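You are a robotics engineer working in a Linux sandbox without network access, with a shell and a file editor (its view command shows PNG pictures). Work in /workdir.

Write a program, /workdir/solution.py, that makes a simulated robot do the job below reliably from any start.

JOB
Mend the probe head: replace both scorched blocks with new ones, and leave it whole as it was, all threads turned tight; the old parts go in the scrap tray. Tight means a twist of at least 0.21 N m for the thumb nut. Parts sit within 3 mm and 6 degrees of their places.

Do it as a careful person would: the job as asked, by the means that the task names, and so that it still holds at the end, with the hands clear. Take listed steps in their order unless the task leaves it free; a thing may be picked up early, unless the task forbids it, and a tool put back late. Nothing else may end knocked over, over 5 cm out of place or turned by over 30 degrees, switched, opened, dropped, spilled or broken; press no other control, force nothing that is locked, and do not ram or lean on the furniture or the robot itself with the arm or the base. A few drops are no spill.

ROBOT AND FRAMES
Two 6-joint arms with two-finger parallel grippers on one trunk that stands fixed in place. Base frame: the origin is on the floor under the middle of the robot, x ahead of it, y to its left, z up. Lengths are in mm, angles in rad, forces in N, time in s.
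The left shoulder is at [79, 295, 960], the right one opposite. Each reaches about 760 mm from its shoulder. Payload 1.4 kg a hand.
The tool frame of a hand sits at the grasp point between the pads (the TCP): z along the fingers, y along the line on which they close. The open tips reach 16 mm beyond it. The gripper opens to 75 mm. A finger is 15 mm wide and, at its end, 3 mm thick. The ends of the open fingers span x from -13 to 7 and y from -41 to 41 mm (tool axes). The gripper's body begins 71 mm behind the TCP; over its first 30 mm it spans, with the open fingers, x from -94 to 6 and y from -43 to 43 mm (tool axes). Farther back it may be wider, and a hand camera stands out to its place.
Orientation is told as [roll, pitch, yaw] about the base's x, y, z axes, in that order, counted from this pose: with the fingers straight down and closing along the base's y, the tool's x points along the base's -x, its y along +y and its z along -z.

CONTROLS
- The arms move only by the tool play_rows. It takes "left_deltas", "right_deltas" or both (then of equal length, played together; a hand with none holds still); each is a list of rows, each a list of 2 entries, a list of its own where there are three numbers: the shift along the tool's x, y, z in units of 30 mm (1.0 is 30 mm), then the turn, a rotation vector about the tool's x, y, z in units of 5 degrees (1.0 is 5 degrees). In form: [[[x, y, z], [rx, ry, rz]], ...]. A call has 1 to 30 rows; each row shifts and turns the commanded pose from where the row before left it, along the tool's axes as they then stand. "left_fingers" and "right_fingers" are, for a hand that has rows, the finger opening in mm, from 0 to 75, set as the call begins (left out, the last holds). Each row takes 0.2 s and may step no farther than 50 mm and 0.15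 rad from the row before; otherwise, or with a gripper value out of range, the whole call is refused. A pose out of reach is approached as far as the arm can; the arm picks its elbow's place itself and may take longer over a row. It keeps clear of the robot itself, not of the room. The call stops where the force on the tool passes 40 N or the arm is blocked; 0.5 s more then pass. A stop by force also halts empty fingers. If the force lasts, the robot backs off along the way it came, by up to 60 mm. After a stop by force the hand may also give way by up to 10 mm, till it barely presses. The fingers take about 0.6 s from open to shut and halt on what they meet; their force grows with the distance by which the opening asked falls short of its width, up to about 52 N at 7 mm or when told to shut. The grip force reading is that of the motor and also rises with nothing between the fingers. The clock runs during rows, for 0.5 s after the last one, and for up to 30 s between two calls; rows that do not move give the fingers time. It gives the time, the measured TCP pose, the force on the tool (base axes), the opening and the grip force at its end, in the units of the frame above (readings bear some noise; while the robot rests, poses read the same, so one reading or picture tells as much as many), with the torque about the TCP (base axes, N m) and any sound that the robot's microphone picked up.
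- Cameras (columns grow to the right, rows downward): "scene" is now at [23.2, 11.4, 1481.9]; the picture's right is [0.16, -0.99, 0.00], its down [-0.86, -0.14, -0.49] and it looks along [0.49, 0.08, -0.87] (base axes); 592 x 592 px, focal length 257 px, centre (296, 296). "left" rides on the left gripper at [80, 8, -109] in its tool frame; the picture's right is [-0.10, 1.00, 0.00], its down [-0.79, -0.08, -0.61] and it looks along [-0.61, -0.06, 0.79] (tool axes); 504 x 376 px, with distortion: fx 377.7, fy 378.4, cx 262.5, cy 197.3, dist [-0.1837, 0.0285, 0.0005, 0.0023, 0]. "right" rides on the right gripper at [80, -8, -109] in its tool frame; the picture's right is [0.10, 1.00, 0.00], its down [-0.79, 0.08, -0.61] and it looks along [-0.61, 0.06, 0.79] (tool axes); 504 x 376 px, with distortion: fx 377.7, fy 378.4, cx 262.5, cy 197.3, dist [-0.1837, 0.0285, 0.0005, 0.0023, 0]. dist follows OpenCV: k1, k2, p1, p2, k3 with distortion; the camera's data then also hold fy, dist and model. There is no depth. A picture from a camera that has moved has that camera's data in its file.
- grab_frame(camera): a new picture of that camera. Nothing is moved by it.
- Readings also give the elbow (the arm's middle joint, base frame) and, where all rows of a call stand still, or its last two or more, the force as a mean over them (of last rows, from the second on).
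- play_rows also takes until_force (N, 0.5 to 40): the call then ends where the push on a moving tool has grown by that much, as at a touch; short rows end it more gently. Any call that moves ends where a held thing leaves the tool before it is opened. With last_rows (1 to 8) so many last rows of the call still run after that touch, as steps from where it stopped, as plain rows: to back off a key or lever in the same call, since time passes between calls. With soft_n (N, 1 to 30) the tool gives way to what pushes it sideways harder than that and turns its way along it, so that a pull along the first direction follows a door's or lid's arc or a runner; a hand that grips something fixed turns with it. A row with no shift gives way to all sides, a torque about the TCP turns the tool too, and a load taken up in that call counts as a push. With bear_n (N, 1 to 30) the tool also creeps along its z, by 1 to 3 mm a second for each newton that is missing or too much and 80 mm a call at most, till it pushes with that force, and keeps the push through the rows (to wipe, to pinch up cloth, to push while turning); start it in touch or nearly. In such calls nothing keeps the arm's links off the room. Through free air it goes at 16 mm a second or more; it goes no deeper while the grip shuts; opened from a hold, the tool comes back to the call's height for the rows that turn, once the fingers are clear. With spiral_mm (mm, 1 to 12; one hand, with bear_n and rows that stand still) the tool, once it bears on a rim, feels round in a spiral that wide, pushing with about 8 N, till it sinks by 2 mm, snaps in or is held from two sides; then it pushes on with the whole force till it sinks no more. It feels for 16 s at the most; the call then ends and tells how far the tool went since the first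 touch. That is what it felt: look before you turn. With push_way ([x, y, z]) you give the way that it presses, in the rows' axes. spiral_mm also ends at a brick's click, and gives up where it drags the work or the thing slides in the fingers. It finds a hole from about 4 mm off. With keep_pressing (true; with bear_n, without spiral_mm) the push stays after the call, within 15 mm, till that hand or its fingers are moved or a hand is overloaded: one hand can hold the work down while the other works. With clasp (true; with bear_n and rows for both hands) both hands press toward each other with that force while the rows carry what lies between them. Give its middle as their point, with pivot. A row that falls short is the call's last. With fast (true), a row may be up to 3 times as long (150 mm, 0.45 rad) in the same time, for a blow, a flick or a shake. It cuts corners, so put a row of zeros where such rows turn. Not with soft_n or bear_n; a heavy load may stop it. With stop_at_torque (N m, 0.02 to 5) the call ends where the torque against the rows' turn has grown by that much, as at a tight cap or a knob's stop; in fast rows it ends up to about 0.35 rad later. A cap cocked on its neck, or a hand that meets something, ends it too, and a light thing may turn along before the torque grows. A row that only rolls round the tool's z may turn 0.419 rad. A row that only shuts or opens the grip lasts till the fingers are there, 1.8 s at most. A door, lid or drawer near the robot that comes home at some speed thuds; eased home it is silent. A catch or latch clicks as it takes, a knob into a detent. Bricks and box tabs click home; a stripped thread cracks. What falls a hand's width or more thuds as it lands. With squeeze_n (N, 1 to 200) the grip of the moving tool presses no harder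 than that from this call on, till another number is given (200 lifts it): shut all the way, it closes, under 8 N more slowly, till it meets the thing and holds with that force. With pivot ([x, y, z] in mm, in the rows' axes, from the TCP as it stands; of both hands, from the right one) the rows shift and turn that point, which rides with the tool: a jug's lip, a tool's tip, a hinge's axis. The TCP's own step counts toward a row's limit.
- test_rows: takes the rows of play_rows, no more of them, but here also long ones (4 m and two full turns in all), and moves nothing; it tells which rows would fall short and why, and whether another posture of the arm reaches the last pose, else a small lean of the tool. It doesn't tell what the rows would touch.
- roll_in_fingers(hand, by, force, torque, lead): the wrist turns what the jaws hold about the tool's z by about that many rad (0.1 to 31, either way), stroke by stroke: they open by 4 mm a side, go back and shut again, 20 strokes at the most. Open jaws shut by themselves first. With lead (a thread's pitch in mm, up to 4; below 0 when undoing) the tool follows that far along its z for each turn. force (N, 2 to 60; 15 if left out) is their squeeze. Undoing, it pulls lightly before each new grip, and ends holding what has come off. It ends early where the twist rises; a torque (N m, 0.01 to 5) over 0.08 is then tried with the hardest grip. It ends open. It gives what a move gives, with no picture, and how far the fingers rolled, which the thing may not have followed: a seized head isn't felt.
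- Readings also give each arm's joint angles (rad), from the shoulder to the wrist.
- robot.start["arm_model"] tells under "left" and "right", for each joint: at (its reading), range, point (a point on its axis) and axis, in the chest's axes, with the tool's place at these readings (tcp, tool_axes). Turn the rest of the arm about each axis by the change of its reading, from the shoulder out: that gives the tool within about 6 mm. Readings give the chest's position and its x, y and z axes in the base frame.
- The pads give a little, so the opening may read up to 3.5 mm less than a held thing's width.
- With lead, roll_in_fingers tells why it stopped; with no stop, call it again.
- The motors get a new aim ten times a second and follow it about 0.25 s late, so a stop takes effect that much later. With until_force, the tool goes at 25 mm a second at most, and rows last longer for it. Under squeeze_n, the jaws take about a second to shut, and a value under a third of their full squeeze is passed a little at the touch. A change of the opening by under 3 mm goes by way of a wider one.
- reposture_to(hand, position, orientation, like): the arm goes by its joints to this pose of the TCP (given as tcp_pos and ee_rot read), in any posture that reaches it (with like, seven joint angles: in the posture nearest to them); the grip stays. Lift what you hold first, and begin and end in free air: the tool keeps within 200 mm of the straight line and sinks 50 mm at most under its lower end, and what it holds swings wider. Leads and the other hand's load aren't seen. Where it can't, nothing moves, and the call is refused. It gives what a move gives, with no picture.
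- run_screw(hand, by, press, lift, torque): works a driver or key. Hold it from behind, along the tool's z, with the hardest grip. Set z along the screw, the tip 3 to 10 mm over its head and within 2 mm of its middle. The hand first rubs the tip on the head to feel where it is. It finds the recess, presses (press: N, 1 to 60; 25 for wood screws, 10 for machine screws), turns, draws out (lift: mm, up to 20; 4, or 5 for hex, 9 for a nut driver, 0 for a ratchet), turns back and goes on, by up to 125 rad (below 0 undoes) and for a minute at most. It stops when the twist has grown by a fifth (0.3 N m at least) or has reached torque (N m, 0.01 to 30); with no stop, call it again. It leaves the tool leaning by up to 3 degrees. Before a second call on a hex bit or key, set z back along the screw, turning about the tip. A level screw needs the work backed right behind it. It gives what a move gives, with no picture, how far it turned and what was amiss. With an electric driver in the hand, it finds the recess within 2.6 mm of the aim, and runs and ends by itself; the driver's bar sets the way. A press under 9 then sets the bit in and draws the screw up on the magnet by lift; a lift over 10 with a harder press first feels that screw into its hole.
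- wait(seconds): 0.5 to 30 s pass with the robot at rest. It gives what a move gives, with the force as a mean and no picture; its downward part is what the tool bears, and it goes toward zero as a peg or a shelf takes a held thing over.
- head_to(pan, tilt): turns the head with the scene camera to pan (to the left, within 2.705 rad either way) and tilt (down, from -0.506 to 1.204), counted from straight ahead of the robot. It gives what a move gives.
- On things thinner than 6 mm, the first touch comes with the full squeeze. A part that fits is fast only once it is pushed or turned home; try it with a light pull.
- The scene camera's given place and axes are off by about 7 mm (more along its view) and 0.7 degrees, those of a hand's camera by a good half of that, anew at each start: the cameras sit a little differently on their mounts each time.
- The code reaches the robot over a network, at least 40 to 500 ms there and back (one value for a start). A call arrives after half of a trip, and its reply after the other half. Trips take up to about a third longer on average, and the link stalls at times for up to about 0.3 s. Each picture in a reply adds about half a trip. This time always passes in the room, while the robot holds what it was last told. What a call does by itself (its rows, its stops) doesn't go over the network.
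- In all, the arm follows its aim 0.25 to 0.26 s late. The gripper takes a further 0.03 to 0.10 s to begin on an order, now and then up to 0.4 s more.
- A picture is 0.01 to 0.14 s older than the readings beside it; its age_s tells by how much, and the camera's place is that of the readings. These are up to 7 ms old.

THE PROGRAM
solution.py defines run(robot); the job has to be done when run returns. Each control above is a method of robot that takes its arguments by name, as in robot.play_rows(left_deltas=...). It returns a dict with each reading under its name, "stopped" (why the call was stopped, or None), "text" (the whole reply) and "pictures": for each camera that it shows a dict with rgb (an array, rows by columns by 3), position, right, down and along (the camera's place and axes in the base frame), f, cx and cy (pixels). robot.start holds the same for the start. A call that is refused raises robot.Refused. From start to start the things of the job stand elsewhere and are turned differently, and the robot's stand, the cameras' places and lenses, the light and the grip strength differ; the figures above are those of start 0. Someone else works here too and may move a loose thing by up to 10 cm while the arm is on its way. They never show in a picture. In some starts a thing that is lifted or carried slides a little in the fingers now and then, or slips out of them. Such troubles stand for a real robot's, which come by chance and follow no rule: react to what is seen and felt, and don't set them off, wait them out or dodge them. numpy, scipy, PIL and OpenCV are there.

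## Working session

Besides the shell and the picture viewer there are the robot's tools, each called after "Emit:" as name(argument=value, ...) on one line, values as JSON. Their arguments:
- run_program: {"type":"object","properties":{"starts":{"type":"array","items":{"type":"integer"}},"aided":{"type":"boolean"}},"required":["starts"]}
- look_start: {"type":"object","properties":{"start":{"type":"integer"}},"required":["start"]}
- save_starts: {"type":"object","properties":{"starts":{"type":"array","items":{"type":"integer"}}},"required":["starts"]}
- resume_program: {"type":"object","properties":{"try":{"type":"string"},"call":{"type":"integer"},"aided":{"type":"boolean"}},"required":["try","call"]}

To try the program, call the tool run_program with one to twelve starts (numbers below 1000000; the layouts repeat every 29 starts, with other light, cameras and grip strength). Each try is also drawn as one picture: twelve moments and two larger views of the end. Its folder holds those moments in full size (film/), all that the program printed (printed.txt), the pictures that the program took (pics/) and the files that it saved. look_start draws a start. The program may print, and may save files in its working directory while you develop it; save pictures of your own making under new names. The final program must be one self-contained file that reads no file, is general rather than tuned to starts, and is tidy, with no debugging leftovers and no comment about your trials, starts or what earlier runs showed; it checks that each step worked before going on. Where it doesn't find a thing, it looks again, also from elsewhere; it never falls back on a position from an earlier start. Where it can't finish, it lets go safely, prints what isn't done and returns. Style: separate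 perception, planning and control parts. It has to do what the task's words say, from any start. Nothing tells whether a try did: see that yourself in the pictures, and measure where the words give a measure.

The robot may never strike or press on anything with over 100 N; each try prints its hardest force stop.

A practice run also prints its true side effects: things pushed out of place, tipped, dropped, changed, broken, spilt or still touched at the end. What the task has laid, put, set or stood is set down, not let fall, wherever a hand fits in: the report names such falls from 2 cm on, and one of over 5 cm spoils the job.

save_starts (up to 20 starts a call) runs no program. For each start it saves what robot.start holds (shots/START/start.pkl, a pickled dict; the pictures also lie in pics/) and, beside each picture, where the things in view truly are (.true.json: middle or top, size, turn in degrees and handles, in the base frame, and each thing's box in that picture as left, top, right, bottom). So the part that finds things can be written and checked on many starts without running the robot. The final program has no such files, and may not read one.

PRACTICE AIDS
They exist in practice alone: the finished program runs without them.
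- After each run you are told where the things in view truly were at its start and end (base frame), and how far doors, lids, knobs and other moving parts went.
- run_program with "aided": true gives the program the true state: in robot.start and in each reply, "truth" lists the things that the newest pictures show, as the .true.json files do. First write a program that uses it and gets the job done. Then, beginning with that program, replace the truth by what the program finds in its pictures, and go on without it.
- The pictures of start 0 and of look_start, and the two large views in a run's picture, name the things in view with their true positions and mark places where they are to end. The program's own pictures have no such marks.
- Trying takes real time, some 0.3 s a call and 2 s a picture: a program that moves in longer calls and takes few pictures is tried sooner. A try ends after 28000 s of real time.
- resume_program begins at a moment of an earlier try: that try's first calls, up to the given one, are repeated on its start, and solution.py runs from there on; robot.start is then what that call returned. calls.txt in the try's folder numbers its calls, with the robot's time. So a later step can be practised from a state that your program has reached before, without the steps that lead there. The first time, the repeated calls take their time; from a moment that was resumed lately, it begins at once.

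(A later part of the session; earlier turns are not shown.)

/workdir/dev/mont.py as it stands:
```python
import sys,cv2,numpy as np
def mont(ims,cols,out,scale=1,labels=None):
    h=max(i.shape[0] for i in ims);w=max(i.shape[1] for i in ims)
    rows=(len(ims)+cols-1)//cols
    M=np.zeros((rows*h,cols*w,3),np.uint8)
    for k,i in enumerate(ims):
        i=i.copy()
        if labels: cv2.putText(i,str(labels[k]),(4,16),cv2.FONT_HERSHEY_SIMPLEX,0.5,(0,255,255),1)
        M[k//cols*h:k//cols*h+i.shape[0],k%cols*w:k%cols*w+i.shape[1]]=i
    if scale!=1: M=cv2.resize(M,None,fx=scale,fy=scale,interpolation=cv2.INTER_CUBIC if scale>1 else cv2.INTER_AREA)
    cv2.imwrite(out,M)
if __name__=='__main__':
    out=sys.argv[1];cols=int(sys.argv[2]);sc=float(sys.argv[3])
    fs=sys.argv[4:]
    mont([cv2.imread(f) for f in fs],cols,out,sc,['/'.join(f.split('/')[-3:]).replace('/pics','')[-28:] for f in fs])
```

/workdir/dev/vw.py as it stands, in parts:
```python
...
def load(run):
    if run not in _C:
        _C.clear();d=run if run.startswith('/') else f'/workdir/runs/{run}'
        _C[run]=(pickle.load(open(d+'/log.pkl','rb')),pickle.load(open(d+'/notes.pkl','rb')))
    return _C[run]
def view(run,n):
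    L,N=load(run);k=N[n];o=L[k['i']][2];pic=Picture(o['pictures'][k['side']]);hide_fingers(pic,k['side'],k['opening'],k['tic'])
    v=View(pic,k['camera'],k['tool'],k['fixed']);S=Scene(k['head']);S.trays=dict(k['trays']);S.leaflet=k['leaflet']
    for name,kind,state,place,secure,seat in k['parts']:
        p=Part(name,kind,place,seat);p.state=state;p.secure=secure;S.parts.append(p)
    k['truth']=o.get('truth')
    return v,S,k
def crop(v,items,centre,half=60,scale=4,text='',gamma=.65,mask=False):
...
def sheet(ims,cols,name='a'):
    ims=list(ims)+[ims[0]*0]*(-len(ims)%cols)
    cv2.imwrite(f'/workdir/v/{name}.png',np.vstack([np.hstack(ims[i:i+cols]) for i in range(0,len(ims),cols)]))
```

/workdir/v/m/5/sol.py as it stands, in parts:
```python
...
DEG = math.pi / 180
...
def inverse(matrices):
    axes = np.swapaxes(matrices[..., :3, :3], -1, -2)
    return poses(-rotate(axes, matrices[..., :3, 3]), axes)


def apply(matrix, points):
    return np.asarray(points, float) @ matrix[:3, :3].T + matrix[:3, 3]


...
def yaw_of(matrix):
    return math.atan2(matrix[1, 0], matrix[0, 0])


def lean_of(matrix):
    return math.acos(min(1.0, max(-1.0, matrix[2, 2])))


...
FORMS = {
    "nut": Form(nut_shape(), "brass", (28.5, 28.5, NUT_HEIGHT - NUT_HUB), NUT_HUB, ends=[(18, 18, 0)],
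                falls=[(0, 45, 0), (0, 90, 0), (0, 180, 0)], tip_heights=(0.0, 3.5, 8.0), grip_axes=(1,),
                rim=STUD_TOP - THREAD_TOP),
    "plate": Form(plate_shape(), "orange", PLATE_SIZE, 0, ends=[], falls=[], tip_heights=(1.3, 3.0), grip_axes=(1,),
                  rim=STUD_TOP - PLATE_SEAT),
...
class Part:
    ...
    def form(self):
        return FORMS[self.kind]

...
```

```bash
cd /workdir && cat src/d_finding.py && cat src/c_models.py
```

```text
# =============================================================================
# Perception, part 3: finding things in a picture whose camera pose is known
# =============================================================================

FLOORS = (0.0, TRAY_FLOOR, PLATE_SIZE[2], BASE_TOP, NUT_SEAT)
TIPPED = 25 * DEG


class View:
    """A picture and the poses of its camera and hand in the base frame. Fixed: the head in it gave those poses."""

    def __init__(self, picture, camera, tool=None, fixed=False):
        self.picture, self.camera, self.tool, self.fixed = picture, camera, tool, fixed

    def pixels(self, points):
        """Where points appear, and whether the picture shows them."""
        local = apply(inverse(self.camera), points)
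        pixels = self.picture.project(local)
        return pixels, self.picture.shows(pixels) & (local[..., 2] > 25)

    def on_level(self, pixels, height):
        """The points at this height above the bench that the pixels show."""
        rays = self.picture.rays(pixels) @ self.camera[:3, :3].T
        return self.camera[:3, 3] + rays * ((BENCH_Z + height - self.camera[2, 3]) / np.minimum(rays[:, 2:], -0.05))

    def mask(self, shape, margin):
        """Leaves out of the picture what a solid between the camera and the bench covers."""
        picture = self.picture
        grid = np.dstack(np.meshgrid(np.arange(2, picture.width, 4), np.arange(2, picture.height, 4)))
        covered = shape.hides(self.camera[:3, 3], self.on_level(grid.reshape(-1, 2), 0), -margin)
        picture.hidden |= cv2.resize(np.uint8(covered.reshape(grid.shape[:2])), (picture.width, picture.height)) > 0
        return self

    def match(self, colour, points):
        """How well the picture matches a colour at the points; not a number where it doesn't show them."""
        if not np.size(points):
            return np.full(1, np.nan)
        pixels, shown = self.pixels(np.reshape(points, (-1, 3)))
        values = np.concatenate([sample(self.picture.colour(colour), pixels[first:first + 30000])
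                                 for first in range(0, len(pixels), 30000)])
        return np.where(shown, values, np.nan).reshape(np.shape(points)[:-1])

    def share(self, colour, points):
        """The share of the shown points that have the colour, and the share of the points that are shown."""
        values = self.match(colour, points)
        shown = np.isfinite(values)
        return (values[shown] > 0.4).sum() / max(1, shown.sum()), shown.mean()

    def patches(self, colour, heights):
        """The patches of a colour, each laid on the levels at these heights."""
        match = self.picture.colour(colour)
        masks = [(match > 0.5) & ~self.picture.hidden]
        if colour == "brass":
            masks = [masks[0] & (match > self.picture.colour("orange") + lead) for lead in (0, 0.25)]
        contours = [contour for mask in masks
                    for contour in cv2.findContours(np.uint8(mask), cv2.RETR_EXTERNAL, cv2.CHAIN_APPROX_NONE)[0]]
        return [[Patch(self.on_level(contour[:, 0], height)) for height in heights]
                for contour in sorted(contours, key=cv2.contourArea, reverse=True)[:25] if len(contour) >= 8]

    def fit(self, shape, guess, shifts, turns, search=True, frame=None):
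        """Fits a shape near a guess. Shifts and turns tell how far off that may be, in a frame or the base's axes."""
        to_camera = inverse(self.camera)
        twists = freedom(to_camera @ (pose(guess[:3, 3]) if frame is None else frame), shifts, turns)
        local = to_camera @ guess
        best = fit_shape(self.picture, shape, local, twists)
        if search:
            rough = search_shape(self.picture, shape, local, twists)
            best = best_fit([best, fit_shape(self.picture, shape, local, twists, rough)])
        best.place = self.camera @ best.place
        return best


class Patch:
    """The hull of a patch of colour, with the pose on the bench, the length and the width of its smallest rectangle."""

    def __init__(self, points):
        self.hull = cv2.convexHull(points[:, :2].astype(np.float32))[:, 0]
        middle, sides, angle = cv2.minAreaRect(self.hull)
        self.place = upright([*middle, BENCH_Z], angle * DEG + (0 if sides[0] > sides[1] else math.pi / 2))
        self.length, self.width = max(sides), min(sides)

    def covers(self, size):
        """Poses of a rectangle of this size that covers the patch and lies along one of its longest sides."""
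        corners = cv2.approxPolyDP(self.hull, 5, True)[:, 0]
        yaws = []
        for side in sorted(np.roll(corners, -1, axis=0) - corners, key=np.linalg.norm, reverse=True)[:3]:
            yaw = math.atan2(side[1], side[0])
            if all(abs(wrap(yaw - other, math.pi / 2)) > 8 * DEG for other in yaws):
                yaws += [yaw, yaw + math.pi / 2]
        for yaw in yaws:
            frame = upright([0, 0, BENCH_Z], yaw)
            flat = self.hull @ frame[:2, :2]
            slack = (np.array(size) - np.ptp(flat, axis=0)) / 2
            if slack.min() > -12:
                for ways in {(a * (slack[0] > 5), b * (slack[1] > 5)) for a in (-1, 1) for b in (-1, 1)}:
                    yield frame @ pose([*(flat.max(axis=0) + flat.min(axis=0)) / 2 + slack * ways, 0])


def on_bench(place):
    return upright([*place[:2, 3], BENCH_Z], yaw_of(place))


def best_fit(fits):
    return max(filter(None, fits), key=lambda fit: fit.support, default=None)


def find_head(view):
    """The head's pose from its guard plate, or None. Its label faces the robot."""
    shape = base_shape().add(plate_shape(), pose(UP * PLATE_SEAT))
    best, best_score = None, 0.3
    for patch, in view.patches("orange", [PLATE_SEAT + 6]):
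        if not (170 < patch.length < 270 and 35 < patch.width < 85):
            continue
        guess = patch.place
        if guess[:3, 1] @ guess[:3, 3] < 0:
            guess = guess @ upright([0, 0, 0], math.pi)
        fit = view.fit(shape, guess, (5, 5, 0), (0, 0, 1.5 * DEG))
        score = min(fit.support + 0.2, view.share("bench", apply(fit.place, ring(300, 170)))[0])
        if score > best_score:
            best, best_score = fit.place, score
    return best


def fit_tray(view, colour, guess):
    """Fits a tray near a guess; None if it isn't there."""
    length, width, height = TRAY_SIZES[colour]
    inside = np.vstack([ring(length - 16, width - 16, height / 2), ring(length - 50, width - 50, height / 2)])
    fit = view.fit(TRAYS[colour], guess, (5, 5, 1), (0, 0, 4 * DEG))
    fit.support = 0.7 * fit.support + 0.3 * view.share(colour, apply(fit.place, inside))[0]
    return fit if fit.support > 0.55 and fit.count > 20 else None


def find_tray(view, colour, near):
    """The best fit of a tray within reach of a point, or None. Part of the tray may be hidden."""
    *size, height = TRAY_SIZES[colour]
    fits = [fit_tray(view, colour, guess) for patch, in view.patches(colour, [height * 0.8])
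            if patch.length > 70 and patch.width > 40 and np.linalg.norm(patch.place[:2, 3] - near[:2]) < 450
            for guess in patch.covers(size)]
    return best_fit(fits)


def find_leaflet(view, head):
    """The pose of the leaflet behind the head, or None: pale inside, with the bench along its lower edges."""
    shape = leaflet_shape()
    low = shape.points[:, 2] < 130
    points, inward = shape.points[low][::2], shape.inward[low, 0][::2]
    x, y, yaw = (grid.ravel() for grid in np.meshgrid(np.arange(-360, 361, 12), np.arange(130, 420, 9),
                                                      np.arange(-40, 41, 3) * DEG))
    places = head @ planar(np.column_stack([x, y, 0 * x]), yaw)
    scores = np.zeros(len(places))
    for way in (1, -1):
        probes = rotate(places[:, None, :3, :3], points + way * 9 * inward) + places[:, None, :3, 3]
        scores -= way * np.nan_to_num(view.match("bench", probes), nan=0.5).mean(axis=1)
    fits = [view.fit(shape, places[index], (8, 8, 4), (0.7 * DEG, 0.7 * DEG, 2 * DEG), search=False)
            for index in np.argsort(-scores)[:12]]
    best = best_fit(fits)
    return on_bench(best.place) if best.support > 0.45 else None


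class BenchMap:
    """Where the bench was seen to be bare."""

    CELL = 4.0

    def __init__(self):
        self.corner = np.array([100.0, -800.0])
        x, y = np.meshgrid(np.arange(200), np.arange(400), indexing="ij")
        self.cells = np.dstack([x * self.CELL + self.corner[0], y * self.CELL + self.corner[1], 0 * x + BENCH_Z])
        self.bare = np.zeros(x.shape, bool)
        self.distance = np.zeros(x.shape, np.float32)

    def add(self, view):
        self.bare |= np.nan_to_num(view.match("bench", self.cells)) > 0.3
        smooth = cv2.medianBlur(np.pad(self.bare, 1).astype(np.uint8), 3)
        self.distance = cv2.distanceTransform(smooth, cv2.DIST_L2, 5)[1:-1, 1:-1] * self.CELL

    def room(self, points):
        """How far each point is from anything that isn't bare bench."""
        index = np.rint((np.asarray(points)[..., :2] - self.corner) / self.CELL).astype(int)
        index = np.clip(index, 0, np.array(self.bare.shape) - 1)
        return self.distance[index[..., 0], index[..., 1]]


def face_points(form, place):
    """Points inside a part's body at which a picture should show its own colour, clear of any pins or holes."""
    if lean_of(place) > TIPPED:
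        return apply(place, form.middle + np.array(list(itertools.product((-0.3, 0, 0.3), repeat=3))) * form.size)
    if form.round:
        return apply(place, np.column_stack([circle(0.35 * form.size[0]), np.full(20, NUT_HEIGHT)]))
    return apply(place, ring(form.size[0] - 5, form.size[1] - 5, form.middle[2], 5))


def face_share(view, form, place, others):
    """The share of a part's face that has the form's colour, and the share of it that the picture shows."""
    points = face_points(form, place)
    open_points = points[~others.hides(view.camera[:3, 3], points)]
    coloured, shown = view.share(form.colour, open_points)
    return coloured, shown * len(open_points) / len(points)


def fit_resting(view, form, guess, others, shift=4.0, yaw=6 * DEG, height=None):
    """Fits a part that rests near a guess, among other solids; None if it isn't there."""
    shape = Shape().add(form.shape).add(others, inverse(guess), only_hiding=True)
    fit = view.fit(shape, guess, (shift, shift, height or (1.2 if view.fixed else 3.0)),
                   (0.3 * DEG, 0.3 * DEG, 0 if form.round and abs(guess[2, 2]) > 0.9 else yaw))
    coloured, shown = face_share(view, form, fit.place, others)
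    fit.rise = fit.place[2, 3] - guess[2, 3]
    fit.place = poses(fit.place[:3, 3] - UP * fit.rise, spins(UP, difference(fit.place, guess)[5]) @ guess[:3, :3])
    return fit if fit.support > 0.45 and fit.count > 10 and coloured > 0.5 and shown > 0.3 else None


def slid_lengthwise(form, fit, refit):
    """A long part also fits fairly well where it is off along its length: the best of the fits along that line."""
    if fit is None or not form.long:
        return fit
    best = best_fit(refit(fit.place @ pose([slide, 0, 0])) for slide in np.arange(-80, 81, 8.0))
    return best if best and best.support > fit.support + 0.05 else fit


def fit_near(view, form, guess, others):
    """Fits a part that rests about where it last was; None if it isn't there."""
    refit = partial(fit_resting, view, form, others=others)
    return slid_lengthwise(form, refit(guess), refit)


def fit_tipped(view, form, spot, others):
    """The best fit of a part that has tipped over at a spot, or None. A block's pins tell its top from its foot."""
    fits = []
    for rest in form.rests[1:]:
        for yaw in np.arange(0, 360 if rest[2, 2] > -0.9 else 1, 30) * DEG:
            fit = fit_resting(view, form, upright(spot, yaw + math.atan2(spot[1], spot[0])) @ rest, others, yaw=10 * DEG)
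            if fit and not form.round:
                pins = ring(*BLOCK_PINS, BLOCK_HEIGHT - 7, 1.5)
                top, foot = (view.share("brass", apply(fit.place, each))[0] for each in (pins, 2 * form.middle - pins))
                fit.support += 0.3 * (top - foot)
            fits.append(fit)
    return best_fit(fits)


def fit_perched(view, form, guess, others):
    """Fits a flat part that may lie on top of other things, or None."""
    place = view.fit(form.shape, guess, (8, 8, 10), 5 * DEG).place
    flat = place[2, 3] < BENCH_Z + 5 and lean_of(place) < 2.5 * DEG
    return fit_near(view, form, on_bench(place) if flat else place, others)


def find_resting(view, form, floor_at, others, tipped=False):
    """Every part of this form that the picture shows at rest. floor_at tells the height that a place has."""
    found, (length, width, _) = [], form.size
    for patches in view.patches(form.colour, np.array(FLOORS) + form.middle[2] + 3):
        fits = []
        for floor, patch in zip(FLOORS, patches):
            spot = patch.place[:3, 3] + UP * floor
            if not (0.6 * length < patch.length < 1.25 * length + 35 and 0.45 * width < patch.width < 1.25 * width + 25):
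                continue
            if form.long:
                fits.append(fit_perched(view, form, upright(spot, yaw_of(patch.place)), others))
            elif abs(floor_at(spot) - floor) < 2 and not others.hides(view.camera[:3, 3], spot[None] + form.middle)[0]:
                fits += [fit_resting(view, form, upright(spot, yaw_of(patch.place) + angle), others, yaw=10 * DEG)
                         for angle in np.arange(0, 1 if form.round else 180, 30) * DEG]
                fallen = fit_tipped(view, form, spot, others) if tipped else None
                if fallen:
                    fallen.support -= 0.04
                    fits.append(fallen)
        fit = best_fit(fits)
        if fit and all(np.linalg.norm(fit.place[:3, 3] - other.place[:3, 3]) > 15 for other in found):
            found.append(fit)
    return found


def fit_held(view, form, hold):
    """Fits a part between the fingers, where it can only slide and swing.

    Gives its pose in the tool's frame (None if it isn't seen), and whether it has clearly slid away from the hold.
    """
    pads = view.tool @ pose(PAD)

    def refit(guess, shift=2.2, swing=1.0):
        return view.fit(form.shape, guess, (shift, 0.5, shift), np.array([0.8, swing, 0.8]) * DEG, frame=pads)

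    first = refit(view.tool @ hold)
    near = slid_lengthwise(form, first, refit)
    swings = np.array([0, -20, 20] if form.round else [0]) * DEG
    far = best_fit(refit(pads @ pose([0, 0, 0], spins([0, 1, 0], swing)) @ inverse(pads) @ near.place, 5.0, 10.0)
                   for swing in swings)
    slide = np.linalg.norm(apply(far.place, form.middle) - apply(near.place, form.middle))
    fit = far if far.support > max(near.support + 0.08, 0.72) and slide < 10 else near
    seen = fit.support > 0.45 and fit.count > 8
    return inverse(view.tool) @ fit.place if seen else None, seen and fit is not first


def seat_rise(view, form, seat, others):
    """How far above its seat a block or the plate sits, or None if it isn't there."""
    fit = fit_resting(view, form, seat, others, 1.0, 2 * DEG, 4.0)
    if fit is None:
        return None
    miss = difference(fit.place, seat)
    return fit.rise if np.linalg.norm(miss[:2]) < 2.5 and abs(miss[5]) < 5 * DEG and fit.rise > -3 else None


def nut_rise(view, seat, expected):
    """How far above its seat a nut is on its stud, or None if it isn't there."""
    form = FORMS["nut"]
    fit = view.fit(form.shape, shifted(seat, UP * expected), (0.5, 0.5, 3), 0.2 * DEG)
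    there = fit.support > 0.4 and view.share("brass", face_points(form, fit.place))[0] > 0.5
    return max(0.0, fit.place[2, 3] - seat[2, 3]) if there else None


def is_bare(view, points, others):
    """Whether the bench is bare at the points, as far as the view shows them."""
    bare, shown = view.share("bench", points[~others.hides(view.camera[:3, 3], points, -2)])
    return bare >= 0.7 or shown < 0.2


def kind_of_block(view, seat, others):
    """Whether a block in the head is a sound blue one or a scorched one; None if the view doesn't tell."""
    (blue, shown), (brown, _) = (face_share(view, FORMS[kind], seat, others) for kind in ("new", "old"))
    if shown > 0.5 and max(blue, brown) > 0.4 and min(blue, brown) < 0.25:
        return "new" if blue > brown else "old"
    return None
# =============================================================================
# Perception, part 2: the shapes of the parts and of the fingers
# The head's frame: x along the row of sockets, y away from its label, z up from the bench.
# Each loose part has its origin in the middle of its underside.
# =============================================================================

BENCH_Z = 720.0
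BASE_SIZE, BASE_TOP = (236.0, 100.0), 15.0
PLATE_SIZE, PLATE_SEAT = (224.0, 52.0, 8.0), 33.0
NUT_RADIUS, NUT_HUB, NUT_HEIGHT, NUT_SEAT = 14.66, 5.5, 17.0, 41.0
STUD_X, STUD_TOP = (-94.0, 94.0), 53.0
PITCH, THREAD_TOP = 1.25, 49.3
SOCKET_X = (-57.0, -19.0, 19.0, 57.0)
BLOCK_BODY, BLOCK_FOOT, BLOCK_PINS = (29.6, 23.6, 15.2), (22.0, 14.0, 7.0), (21.0, 9.0)
BLOCK_HEIGHT, BLOCK_SEAT = 38.0, 8.0
TRAY_SIZES, TRAY_FLOOR, TRAY_WALL = {"red": (110.0, 150.0, 30.0), "green": (100.0, 150.0, 16.0)}, 4.0, 5.0
LEAFLET_WIDTH, LEAFLET_FRONT, LEAFLET_TOP, LEAFLET_BACK = 420.0, (-96.0, 0.0), (38.0, 265.0), (96.0, 0.0)
FULL_OPENING = 75.0
PAD = np.array([-1.0, 0.0, 10.5])

# The outlines of the right hand's fingers as its camera sees them, when shut; the left hand is their mirror image.
FINGER_OUTLINES = (
    (-1, [[-43.6, -1.4, -26.0], [-8.8, 0.3, 14.2], [3.9, -0.1, 18.4], [5.6, -2.5, 17.7], [5.5, -7.6, -10.3],
          [5.5, -22.3, -45.8], [4.1, -24.4, -49.6], [3.5, -24.8, -63.8]],
     [[5.0, -26.0, -100.0], [5.0, 38.0, -100.0], [5.0, 38.0, -59.0], [5.0, -1.0, -59.0]]),
    (1, [[-49.5, 2.2, -32.4], [-7.1, -0.1, 15.2], [5.5, 0.3, 17.5], [4.9, 3.6, 17.8], [6.0, 7.4, -10.2],
         [6.2, 24.9, -52.5], [4.8, 26.3, -57.4]],
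     [[-60.0, 27.0, -70.0], [-70.0, 1.0, -60.0]]),
)


def base_shape():
    shape = Shape().prism(rectangle(*BASE_SIZE), 6, BASE_TOP, "beige", "top", corner=4)
    shape.prism(rectangle(236, 115, 0, -7.5), 0, 5.7, "grey", "top", corner=2, step=4)
    return shape.prism(rectangle(280, 24), 0, 3, "grey", "top", corner=1)


def plate_shape():
    shape = Shape().prism(rectangle(*PLATE_SIZE[:2]), 0, PLATE_SIZE[2], "orange", "top bottom", corner=4)
    for x in SOCKET_X:
        shape.prism(rectangle(25.6, 13.6, x), 0, PLATE_SIZE[2], "orange", "top", hole=True, corner=2)
    return shape


def stud_shape():
    shape = Shape().prism(circle(4.0, sides=8), PLATE_SEAT, STUD_TOP, None, "")
    return shape.prism(circle(9.5, sides=8), BASE_TOP, PLATE_SEAT, None, "")


def socket_shape():
    return Shape().prism(rectangle(22.8, 14.8), BLOCK_SEAT, BASE_TOP, "beige", "top", hole=True, alone=False, corner=1)


def nut_shape():
    shape = Shape().prism(circle(NUT_RADIUS, sides=24), NUT_HUB, NUT_HEIGHT, "brass", "top bottom", alone=False)
    shape.prism(circle(9.0, sides=16), 0, NUT_HUB, "brass", "bottom", alone=False)
    return shape.prism(circle(4.3, sides=12), 0, NUT_HEIGHT, "brass", "top bottom", hole=True, alone=False)


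def block_shape(colour):
    low, high = BLOCK_FOOT[2], BLOCK_FOOT[2] + BLOCK_BODY[2]
    shape = Shape().prism(rectangle(*BLOCK_BODY[:2]), low, high, colour, corner=1.5, step=2)
    return shape.box(*BLOCK_FOOT[:2], 0, low).box(*BLOCK_PINS, high, BLOCK_HEIGHT)


def tray_shape(colour):
    length, width, height = TRAY_SIZES[colour]
    shape = Shape().prism(rectangle(length, width), 0, height, colour, "top bottom", corner=8, step=5)
    shape.solids = []
    for way in (-1, 1):
        shape.box(length, TRAY_WALL, 0, height, y=way * (width - TRAY_WALL) / 2)
        shape.box(TRAY_WALL, width, 0, height, x=way * (length - TRAY_WALL) / 2)
    return shape.box(length, width, 0, TRAY_FLOOR)


def leaflet_shape():
    """The standing leaflet: the edges of its face, and a solid round the face and its prop."""
    low, high, back = (np.r_[0, corner] for corner in (LEAFLET_FRONT, LEAFLET_TOP, LEAFLET_BACK))
    half, rise = np.array([LEAFLET_WIDTH / 2, 0, 0]), unit(high - low)
    face, rear = np.cross([1, 0, 0], rise), np.cross([1, 0, 0], unit(back - high))
    shape = Shape()
    corners = [low - half, low + half, high + half, high - half]
    for start, end in zip(corners, corners[1:] + corners[:1]):
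        shape.edge(start, end, [face, np.zeros(3)], [np.cross(face, unit(end - start)), UP], "grey", False, 12)
    normals = np.array([face, rear, UP, [1, 0, 0], [-1, 0, 0], [0, -1, 0]])
    shape.solids = [(normals, np.array([face @ low + 0.2, rear @ back, high[2], half[0], half[0], -low[1]]))]
    return shape


class Form:
    """A kind of loose part: its shape and colour, and the box of its body by which it is gripped.

    Its ends are the rectangles (length, width, height) of what stands out below and above the body, and its falls
    the turns (degrees) after which it lies still too. Over its seat, it is clear of everything at the height hover,
    and begins to enter at the height rim.
    """

    def __init__(self, shape, colour, size, bottom, ends, falls, tip_heights, grip_axes, rim):
        self.shape, self.colour, self.size = shape, colour, np.array(size)
        self.middle, self.round, self.long = UP * (bottom + size[2] / 2), size[0] == size[1], size[0] > 2 * size[1]
        self.tip_heights, self.grip_axes, self.rim = tip_heights, grip_axes, rim
        self.corners = np.vstack([ring(*size[:2], bottom + up, 16) for up in (0, size[2])]
                                 + [ring(*end, 12) for end in ends])
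        self.rests = [self.resting(turn(np.array(fall) * DEG)) for fall in ((0, 0, 0), *falls)]
        self.hover = max(rim + 12, self.corners[:, 2].max() + 2)

    def resting(self, axes):
        """The pose with these axes that rests on the level z = 0, with the body's middle over the origin."""
        return pose(-(axes @ self.middle) * [1, 1, 0] - UP * (self.corners @ axes[2]).min(), axes)

    def alike(self, one, other):
        """Whether two poses have the body in about the same place, with its top the same way."""
        return (np.linalg.norm(apply(one, self.middle) - apply(other, self.middle)) < 7
                and one[:3, 2] @ other[:3, 2] > math.cos(20 * DEG))


BASE, STUD, SOCKET, LEAFLET = base_shape(), stud_shape(), socket_shape(), leaflet_shape()
TRAYS = {colour: tray_shape(colour) for colour in TRAY_SIZES}
FORMS = {
    "nut": Form(nut_shape(), "brass", (28.5, 28.5, NUT_HEIGHT - NUT_HUB), NUT_HUB, ends=[(18, 18, 0)],
                falls=[(0, 45, 0), (0, 90, 0), (0, 180, 0)], tip_heights=(0.0, 3.5, 8.0), grip_axes=(1,),
                rim=STUD_TOP - THREAD_TOP),
    "plate": Form(plate_shape(), "orange", PLATE_SIZE, 0, ends=[], falls=[], tip_heights=(1.3, 3.0), grip_axes=(1,),
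                  rim=STUD_TOP - PLATE_SEAT),
    **{kind: Form(block_shape(colour), colour, BLOCK_BODY, BLOCK_FOOT[2],
                  ends=[(*BLOCK_FOOT[:2], 0), (*BLOCK_PINS, BLOCK_HEIGHT)],
                  falls=[(55, 0, 0), (0, 61, 0), (90, 0, 0), (0, 90, 0)], tip_heights=(4.0, 7.0), grip_axes=(1, 0),
                  rim=BASE_TOP - BLOCK_SEAT) for kind, colour in (("old", "brown"), ("new", "blue"))},
}


def finger_polygons(side, opening):
    """For each finger, in the tool's frame: the corners of its clear outline and those of its root."""
    mirror = [1, 1 if side == "right" else -1, 1]
    return [[(np.array(corners) + [0, way * opening / 2, 0]) * mirror for corners in parts]
            for way, *parts in FINGER_OUTLINES]


def finger_shape(side, opening):
    shape = Shape()
    for corners, _ in finger_polygons(side, opening):
        middle = corners.mean(axis=0)
        for start, end in zip(corners, corners[1:]):
            shape.edge(start, end, [[0.6, 0, -0.8], [0, 0, 0]], [unit(middle - (start + end) / 2), UP], "dark", True,
                       2.5)
    return shape


def hide_fingers(picture, side, opening, tool_in_camera):
    mask = np.zeros((picture.height, picture.width), np.uint8)
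    for corners, root in finger_polygons(side, opening):
        ring = np.vstack([corners, root, corners[:1]])
        dense = np.concatenate([np.linspace(a, b, 6) for a, b in zip(ring, ring[1:])])
        cv2.fillPoly(mask, [np.rint(picture.project(apply(tool_in_camera, dense))).astype(np.int32)], 1)
    rail = picture.project(apply(tool_in_camera, [[0, 0, -70]]))[0, 1]
    mask[int(rail):] = 1
    picture.hidden = cv2.dilate(mask, np.ones((5, 5), np.uint8)) > 0


def find_tool(picture, side, opening, guess):
    """The tool's pose in the frame of its own camera, from the fingers' outlines."""
    shape = finger_shape(side, opening)
    twists = freedom(np.eye(4), (2.5, 2.5, 5), 0.3 * DEG)
    best = None
    for depth in (0, -8, 8, -15, 15):
        rough = search_shape(picture, shape, shifted(guess, UP * depth), twists)
        fit = fit_shape(picture, shape, guess, twists, rough)
        best = fit if best is None or fit.support > best.support else best
        if best.support > 0.72:
            break
    return best
```

```bash
cd /workdir && cat dev/vw.py dev/drops.py dev/tc; for s in 165 168 170; do echo == $s; cut -c1-170 runs/027_start$s/printed.txt | head -30; done
```

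```text
"""rebuild views of a run from its notes"""
from dl import *
_C={}
def load(run):
    if run not in _C:
        _C.clear();d=run if run.startswith('/') else f'/workdir/runs/{run}'
        _C[run]=(pickle.load(open(d+'/log.pkl','rb')),pickle.load(open(d+'/notes.pkl','rb')))
    return _C[run]
def view(run,n):
    L,N=load(run);k=N[n];o=L[k['i']][2];pic=Picture(o['pictures'][k['side']]);hide_fingers(pic,k['side'],k['opening'],k['tic'])
    v=View(pic,k['camera'],k['tool'],k['fixed']);S=Scene(k['head']);S.trays=dict(k['trays']);S.leaflet=k['leaflet']
    for name,kind,state,place,secure,seat in k['parts']:
        p=Part(name,kind,place,seat);p.state=state;p.secure=secure;S.parts.append(p)
    k['truth']=o.get('truth')
    return v,S,k
def crop(v,items,centre,half=60,scale=4,text='',gamma=.65,mask=False):
    pic=v.picture;c=v.pixels(np.array([centre]))[0][0];x0,y0=(np.rint(c)-half).astype(int)
    im=(255*(np.clip(pic.rgb[...,::-1],0,255)/255)**gamma).astype(np.uint8)
    if mask: im[pic.hidden]=im[pic.hidden]//2+np.uint8([60,0,60])
    im=cv2.warpAffine(im,np.array([[scale,0,(.5-x0)*scale-.5],[0,scale,(.5-y0)*scale-.5]],float),(2*half*scale,)*2,flags=cv2.INTER_CUBIC)
    for shape,place,col in items:
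        for p in Outline(pic,shape,inverse(v.camera)@place).pixels:
            cv2.circle(im,(int(((p[0]-x0+.5)*scale-.5)*16),int(((p[1]-y0+.5)*scale-.5)*16)),18,col,-1,cv2.LINE_AA,4)
    cv2.putText(im,text,(4,14),0,.5,(255,255,255),1,cv2.LINE_AA)
    return im
def sheet(ims,cols,name='a'):
    ims=list(ims)+[ims[0]*0]*(-len(ims)%cols)
    cv2.imwrite(f'/workdir/v/{name}.png',np.vstack([np.hstack(ims[i:i+cols]) for i in range(0,len(ims),cols)]))

# dev stress test: lets go of the load somewhere on its way
DROP_P={'nut':0.3,'old':0.3,'new':0.3,'plate':0.3};DROP_MAX=4
_follow=Arm.follow;_st={}
def follow(a,way,**k):
    if a.load and k.get('step')==26:
        if 'rng' not in _st: _st.update(rng=np.random.default_rng(int(abs(a.link.robot.start['left_ft_force'][0]*1e4+a.link.robot.start['left_tcp_pos'][0]*100+a.link.robot.start['pictures']['scene']['position'][0]*1e3))),n=0)
        rng=_st['rng'];way=np.array(way)
        if _st['n']<DROP_MAX and len(way)>6 and rng.random()<DROP_P[a.load.kind]:
            _st['n']+=1;s=np.r_[0,np.cumsum(np.linalg.norm(np.diff(way[:,:3,3],axis=0),axis=1))]
            cut=int(np.clip(np.searchsorted(s,rng.uniform(0.05,0.95)*s[-1]),1,len(way)-2))
            r=_follow(a,way[:cut],**k)
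            if r: return r
            tr('INJECTED drop',a.load.name,(inverse(a.link.robot.job.scene.head)@a.load_place())[:3,3].round());print('(injected drop:',a.load.name+')')
            _follow(a,way[cut:cut+2],**{**k,'fingers':a.opening()+5})
            a.set_fingers(0)
            return None if not a.holds() else _follow(a,way[cut+1:],**k)
    return _follow(a,way,**k)
Arm.follow=follow
#!/bin/bash
# tc run from to : very compact trace
/workdir/dev/tv $1 $2 $3 | sed -E 's/\] \[[^]]*\] F/] F/; s/ Tz [-0-9.]+//; s/array\(//g; s/\]\)/]/g' | cut -c1-165
== 165
(injected drop: guard plate)
Could not take the guard plate off: the guard plate slipped out of the fingers.
Could not stand the guard plate on the bench: no hand can take the guard plate.
Could not stand the guard plate on the bench: no hand can take the guard plate.
Could not stand the guard plate on the bench: no hand can take the guard plate.
Could not stand the guard plate on the bench: no hand can take the guard plate.
Could not stand the guard plate on the bench: no hand can take the guard plate.
(injected drop: spare block 2)
Could not fit the spare block 2: the spare block 2 slipped out of the fingers.
(injected drop: spare block 1)
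Could not fit the spare block 1: the spare block 1 slipped out of the fingers.
Could not put the guard plate back: no hand can take the guard plate.
Could not put the guard plate back: no hand can take the guard plate.
Could not put the guard plate back: no hand can take the guard plate.
Could not put the guard plate back: no hand can take the guard plate.
Could not put the guard plate back: no hand can take the guard plate.
Not done: the guard plate in its seat; the left thumb nut tight; the right thumb nut tight.
== 168
(injected drop: left thumb nut)
Could not unscrew the left thumb nut: the left thumb nut slipped out of the fingers.
(injected drop: right thumb nut)
Could not unscrew the right thumb nut: the right thumb nut slipped out of the fingers.
(injected drop: guard plate)
Could not take the guard plate off: the guard plate slipped out of the fingers.
Could not stand the guard plate on the bench: no hand can take the guard plate.
Could not stand the guard plate on the bench: no hand can take the guard plate.
Could not stand the guard plate on the bench: no hand can take the guard plate.
Could not stand the guard plate on the bench: no hand can take the guard plate.
Could not stand the guard plate on the bench: no hand can take the guard plate.
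Could not put the guard plate back: no hand can take the guard plate.
Could not put the guard plate back: no hand can take the guard plate.
Could not put the guard plate back: no hand can take the guard plate.
Could not put the guard plate back: no hand can take the guard plate.
Could not put the guard plate back: no hand can take the guard plate.
Not done: the guard plate in its seat; the left thumb nut tight; the right thumb nut tight.
== 170
(injected drop: left thumb nut)
Could not unscrew the left thumb nut: the left thumb nut slipped out of the fingers.
(injected drop: spare block 2)
Could not fit the spare block 2: the spare block 2 slipped out of the fingers.
Could not stand the spare block 2 on the bench: the spare block 2 is no longer where it was.
Could not stand the spare block 2 on the bench: the spare block 2 is no longer where it was.
Could not stand the spare block 2 on the bench: the spare block 2 is no longer where it was.
Could not stand the spare block 2 on the bench: the spare block 2 is no longer where it was.
Could not stand the spare block 2 on the bench: the spare block 2 is no longer where it was.
Could not fit the spare block 2: the spare block 2 is no longer where it was.
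Could not fit the spare block 2: the spare block 2 is no longer where it was.
Could not fit the spare block 2: the spare block 2 is no longer where it was.
Could not fit the spare block 2: the spare block 2 is no longer where it was.
Not done: the scorched blocks replaced; the guard plate in its seat; the left thumb nut tight; the right thumb nut tight.
```

```bash
cd /workdir/dev && cat > a_tmp.py <<'E'
from vw import *
import sys
for run,name in (('027_start165','guard plate'),('027_start168','guard plate'),('027_start170','spare block 2')):
    L,N=load(run)
    last=None
    for n in sorted(N):
        k=N[n]
        for nm,kind,state,place,secure,seat in k['parts']:
            if nm==name:
                loc=inverse(k['head'])@place
                s=(state,tuple(loc[:3,3].round()),round(lean_of(place)/DEG),round(yaw_of(loc)/DEG))
                if s!=last and state!='held' and state!='fitted': print(run,n,k['side'],k['fixed'],s[0],np.array(s[1]),s[2:],loc[:3,2].round(2))
                last=s
E
python a_tmp.py | head -70; cat dl.py
```

```text
027_start165 169 left True lost [ 15. -98.  69.] (0, 0) [-0.01  0.    1.  ]
027_start165 175 left True loose [ 14. -79.   4.] (9, -1) [ 0.   -0.15  0.99]
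027_start168 143 right True lost [-17.  12.  69.] (0, -1) [-0. -0.  1.]
027_start168 157 right True loose [-13.  51.  15.] (14, -9) [-0.    0.24  0.97]
027_start170 208 right False loose [242.  29.   4.] (0, 106) [-0. -0.  1.]
027_start170 217 right True loose [245.  28.   4.] (0, 106) [-0. -0.  1.]
027_start170 264 right True loose [-180. -108.    0.] (0, 120) [-0. -0.  1.]
027_start170 274 right True lost [-122.  -61.   65.] (0, 73) [-0.01 -0.    1.  ]
027_start170 283 right True loose [-150. -124.    6.] (55, 50) [ 0.63 -0.53  0.57]
027_start170 286 right True lost [-150. -124.    6.] (55, 50) [ 0.63 -0.53  0.57]
027_start170 292 right True loose [-151. -124.    6.] (55, 54) [ 0.67 -0.48  0.57]
027_start170 295 right True lost [-151. -124.    6.] (55, 54) [ 0.67 -0.48  0.57]
027_start170 301 right True loose [-151. -124.    6.] (55, 54) [ 0.66 -0.48  0.57]
027_start170 304 right True lost [-151. -124.    6.] (55, 54) [ 0.66 -0.48  0.57]
027_start170 310 right True loose [-151. -124.    6.] (55, 54) [ 0.67 -0.48  0.57]
027_start170 313 right True lost [-151. -124.    6.] (55, 54) [ 0.67 -0.48  0.57]
027_start170 319 right True loose [-151. -123.    6.] (55, 53) [ 0.66 -0.49  0.57]
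027_start170 322 right True lost [-151. -123.    6.] (55, 53) [ 0.66 -0.49  0.57]
027_start170 328 right True loose [-151. -124.    6.] (55, 54) [ 0.66 -0.48  0.57]
027_start170 331 right True lost [-151. -124.    6.] (55, 54) [ 0.66 -0.48  0.57]
027_start170 337 right True loose [-151. -124.    6.] (55, 54) [ 0.67 -0.48  0.57]
027_start170 340 right True lost [-151. -124.    6.] (55, 54) [ 0.67 -0.48  0.57]
027_start170 346 right True loose [-151. -124.    6.] (55, 54) [ 0.66 -0.48  0.57]
027_start170 349 right True lost [-151. -124.    6.] (55, 54) [ 0.66 -0.48  0.57]
027_start170 355 right True loose [-151. -124.    6.] (55, 54) [ 0.66 -0.48  0.57]
027_start170 358 right True lost [-151. -124.    6.] (55, 54) [ 0.66 -0.48  0.57]
"""dev loader: executes src parts in one namespace"""
import glob,pickle,sys,json,time
for _f in sorted(glob.glob('/workdir/src/[a-z]_*.py')):
    exec(compile(open(_f).read(),_f,'exec'))
sys.path.insert(0,'/workdir/dev')
from mont import mont
np.set_printoptions(suppress=True,precision=2,linewidth=170)
def readpose(o,h): return pose(o[h+'_tcp_pos'],Rotation.from_euler('xyz',o[h+'_ee_rot']).as_matrix()@FINGERS_DOWN)
def draw(pic,items,scale=2,gamma=0.7):
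    im=(255*(pic.rgb[...,::-1]/255)**gamma).astype(np.uint8)
    im=cv2.resize(im,None,fx=scale,fy=scale,interpolation=cv2.INTER_CUBIC)
    for shape,place,col in items:
        o=Outline(pic,shape,place)
        for p in o.pixels:
            cv2.circle(im,(int(((p[0]+.5)*scale-.5)*16),int(((p[1]+.5)*scale-.5)*16)),12,col,-1,cv2.LINE_AA,4)
    return im
def logpics(run):
    """(hand, picture data, last readings, truth)"""
    L=pickle.load(open(run+'/log.pkl','rb'));out=[];last=None
    for n,k,o in L:
        if 'left_tcp_pos' in o: last=o
        if n=='grab_frame': out.append((k['camera'],o['pictures'][k['camera']],last,o.get('truth')))
    return out
def load_ck(path):
    import types
    m=types.ModuleType('devsol');m.__dict__.update(globals());sys.modules['devsol']=m
    return pickle.load(open(path,'rb'))[0]
```

```bash
cd /workdir/dev && cat > a_tmp.py <<'E'
from vw import *
ims=[]
L,N=load('027_start170')
ks=[n for n in sorted(N) if 276<=n<=296];print(ks)
for n in ks[:6]:
    v,S,k=view('027_start170',n)
    p=[p for p in S.parts if p.name=='spare block 2'][0]
    pl=[p for p in view('027_start170',292)[1].parts if p.name=='spare block 2'][0].place
    ims.append(crop(v,[(p.form.shape,pl,(0,255,0))],apply(pl,p.form.middle),half=70,scale=2,text=f'{n} {v.fixed} {p.state}',mask=True))
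for run,ns in (('027_start165',(172,175)),('027_start168',(154,157))):
    L,N=load(run)
    pl=[p for p in view(run,ns[-1])[1].parts if p.kind=='plate'][0].place
    for n in [m for m in sorted(N) if ns[0]-6<=m<=ns[1]][-3:]:
        v,S,k=view(run,n)
        ims.append(crop(v,[(FORMS['plate'].shape,pl,(0,255,0))],pl[:3,3],half=280,scale=1,text=f'{run} {n}')[::2,::2].copy())
sheet(ims,4)
E
python a_tmp.py
```

```text
[277, 280, 283, 286, 289, 292, 295]
```

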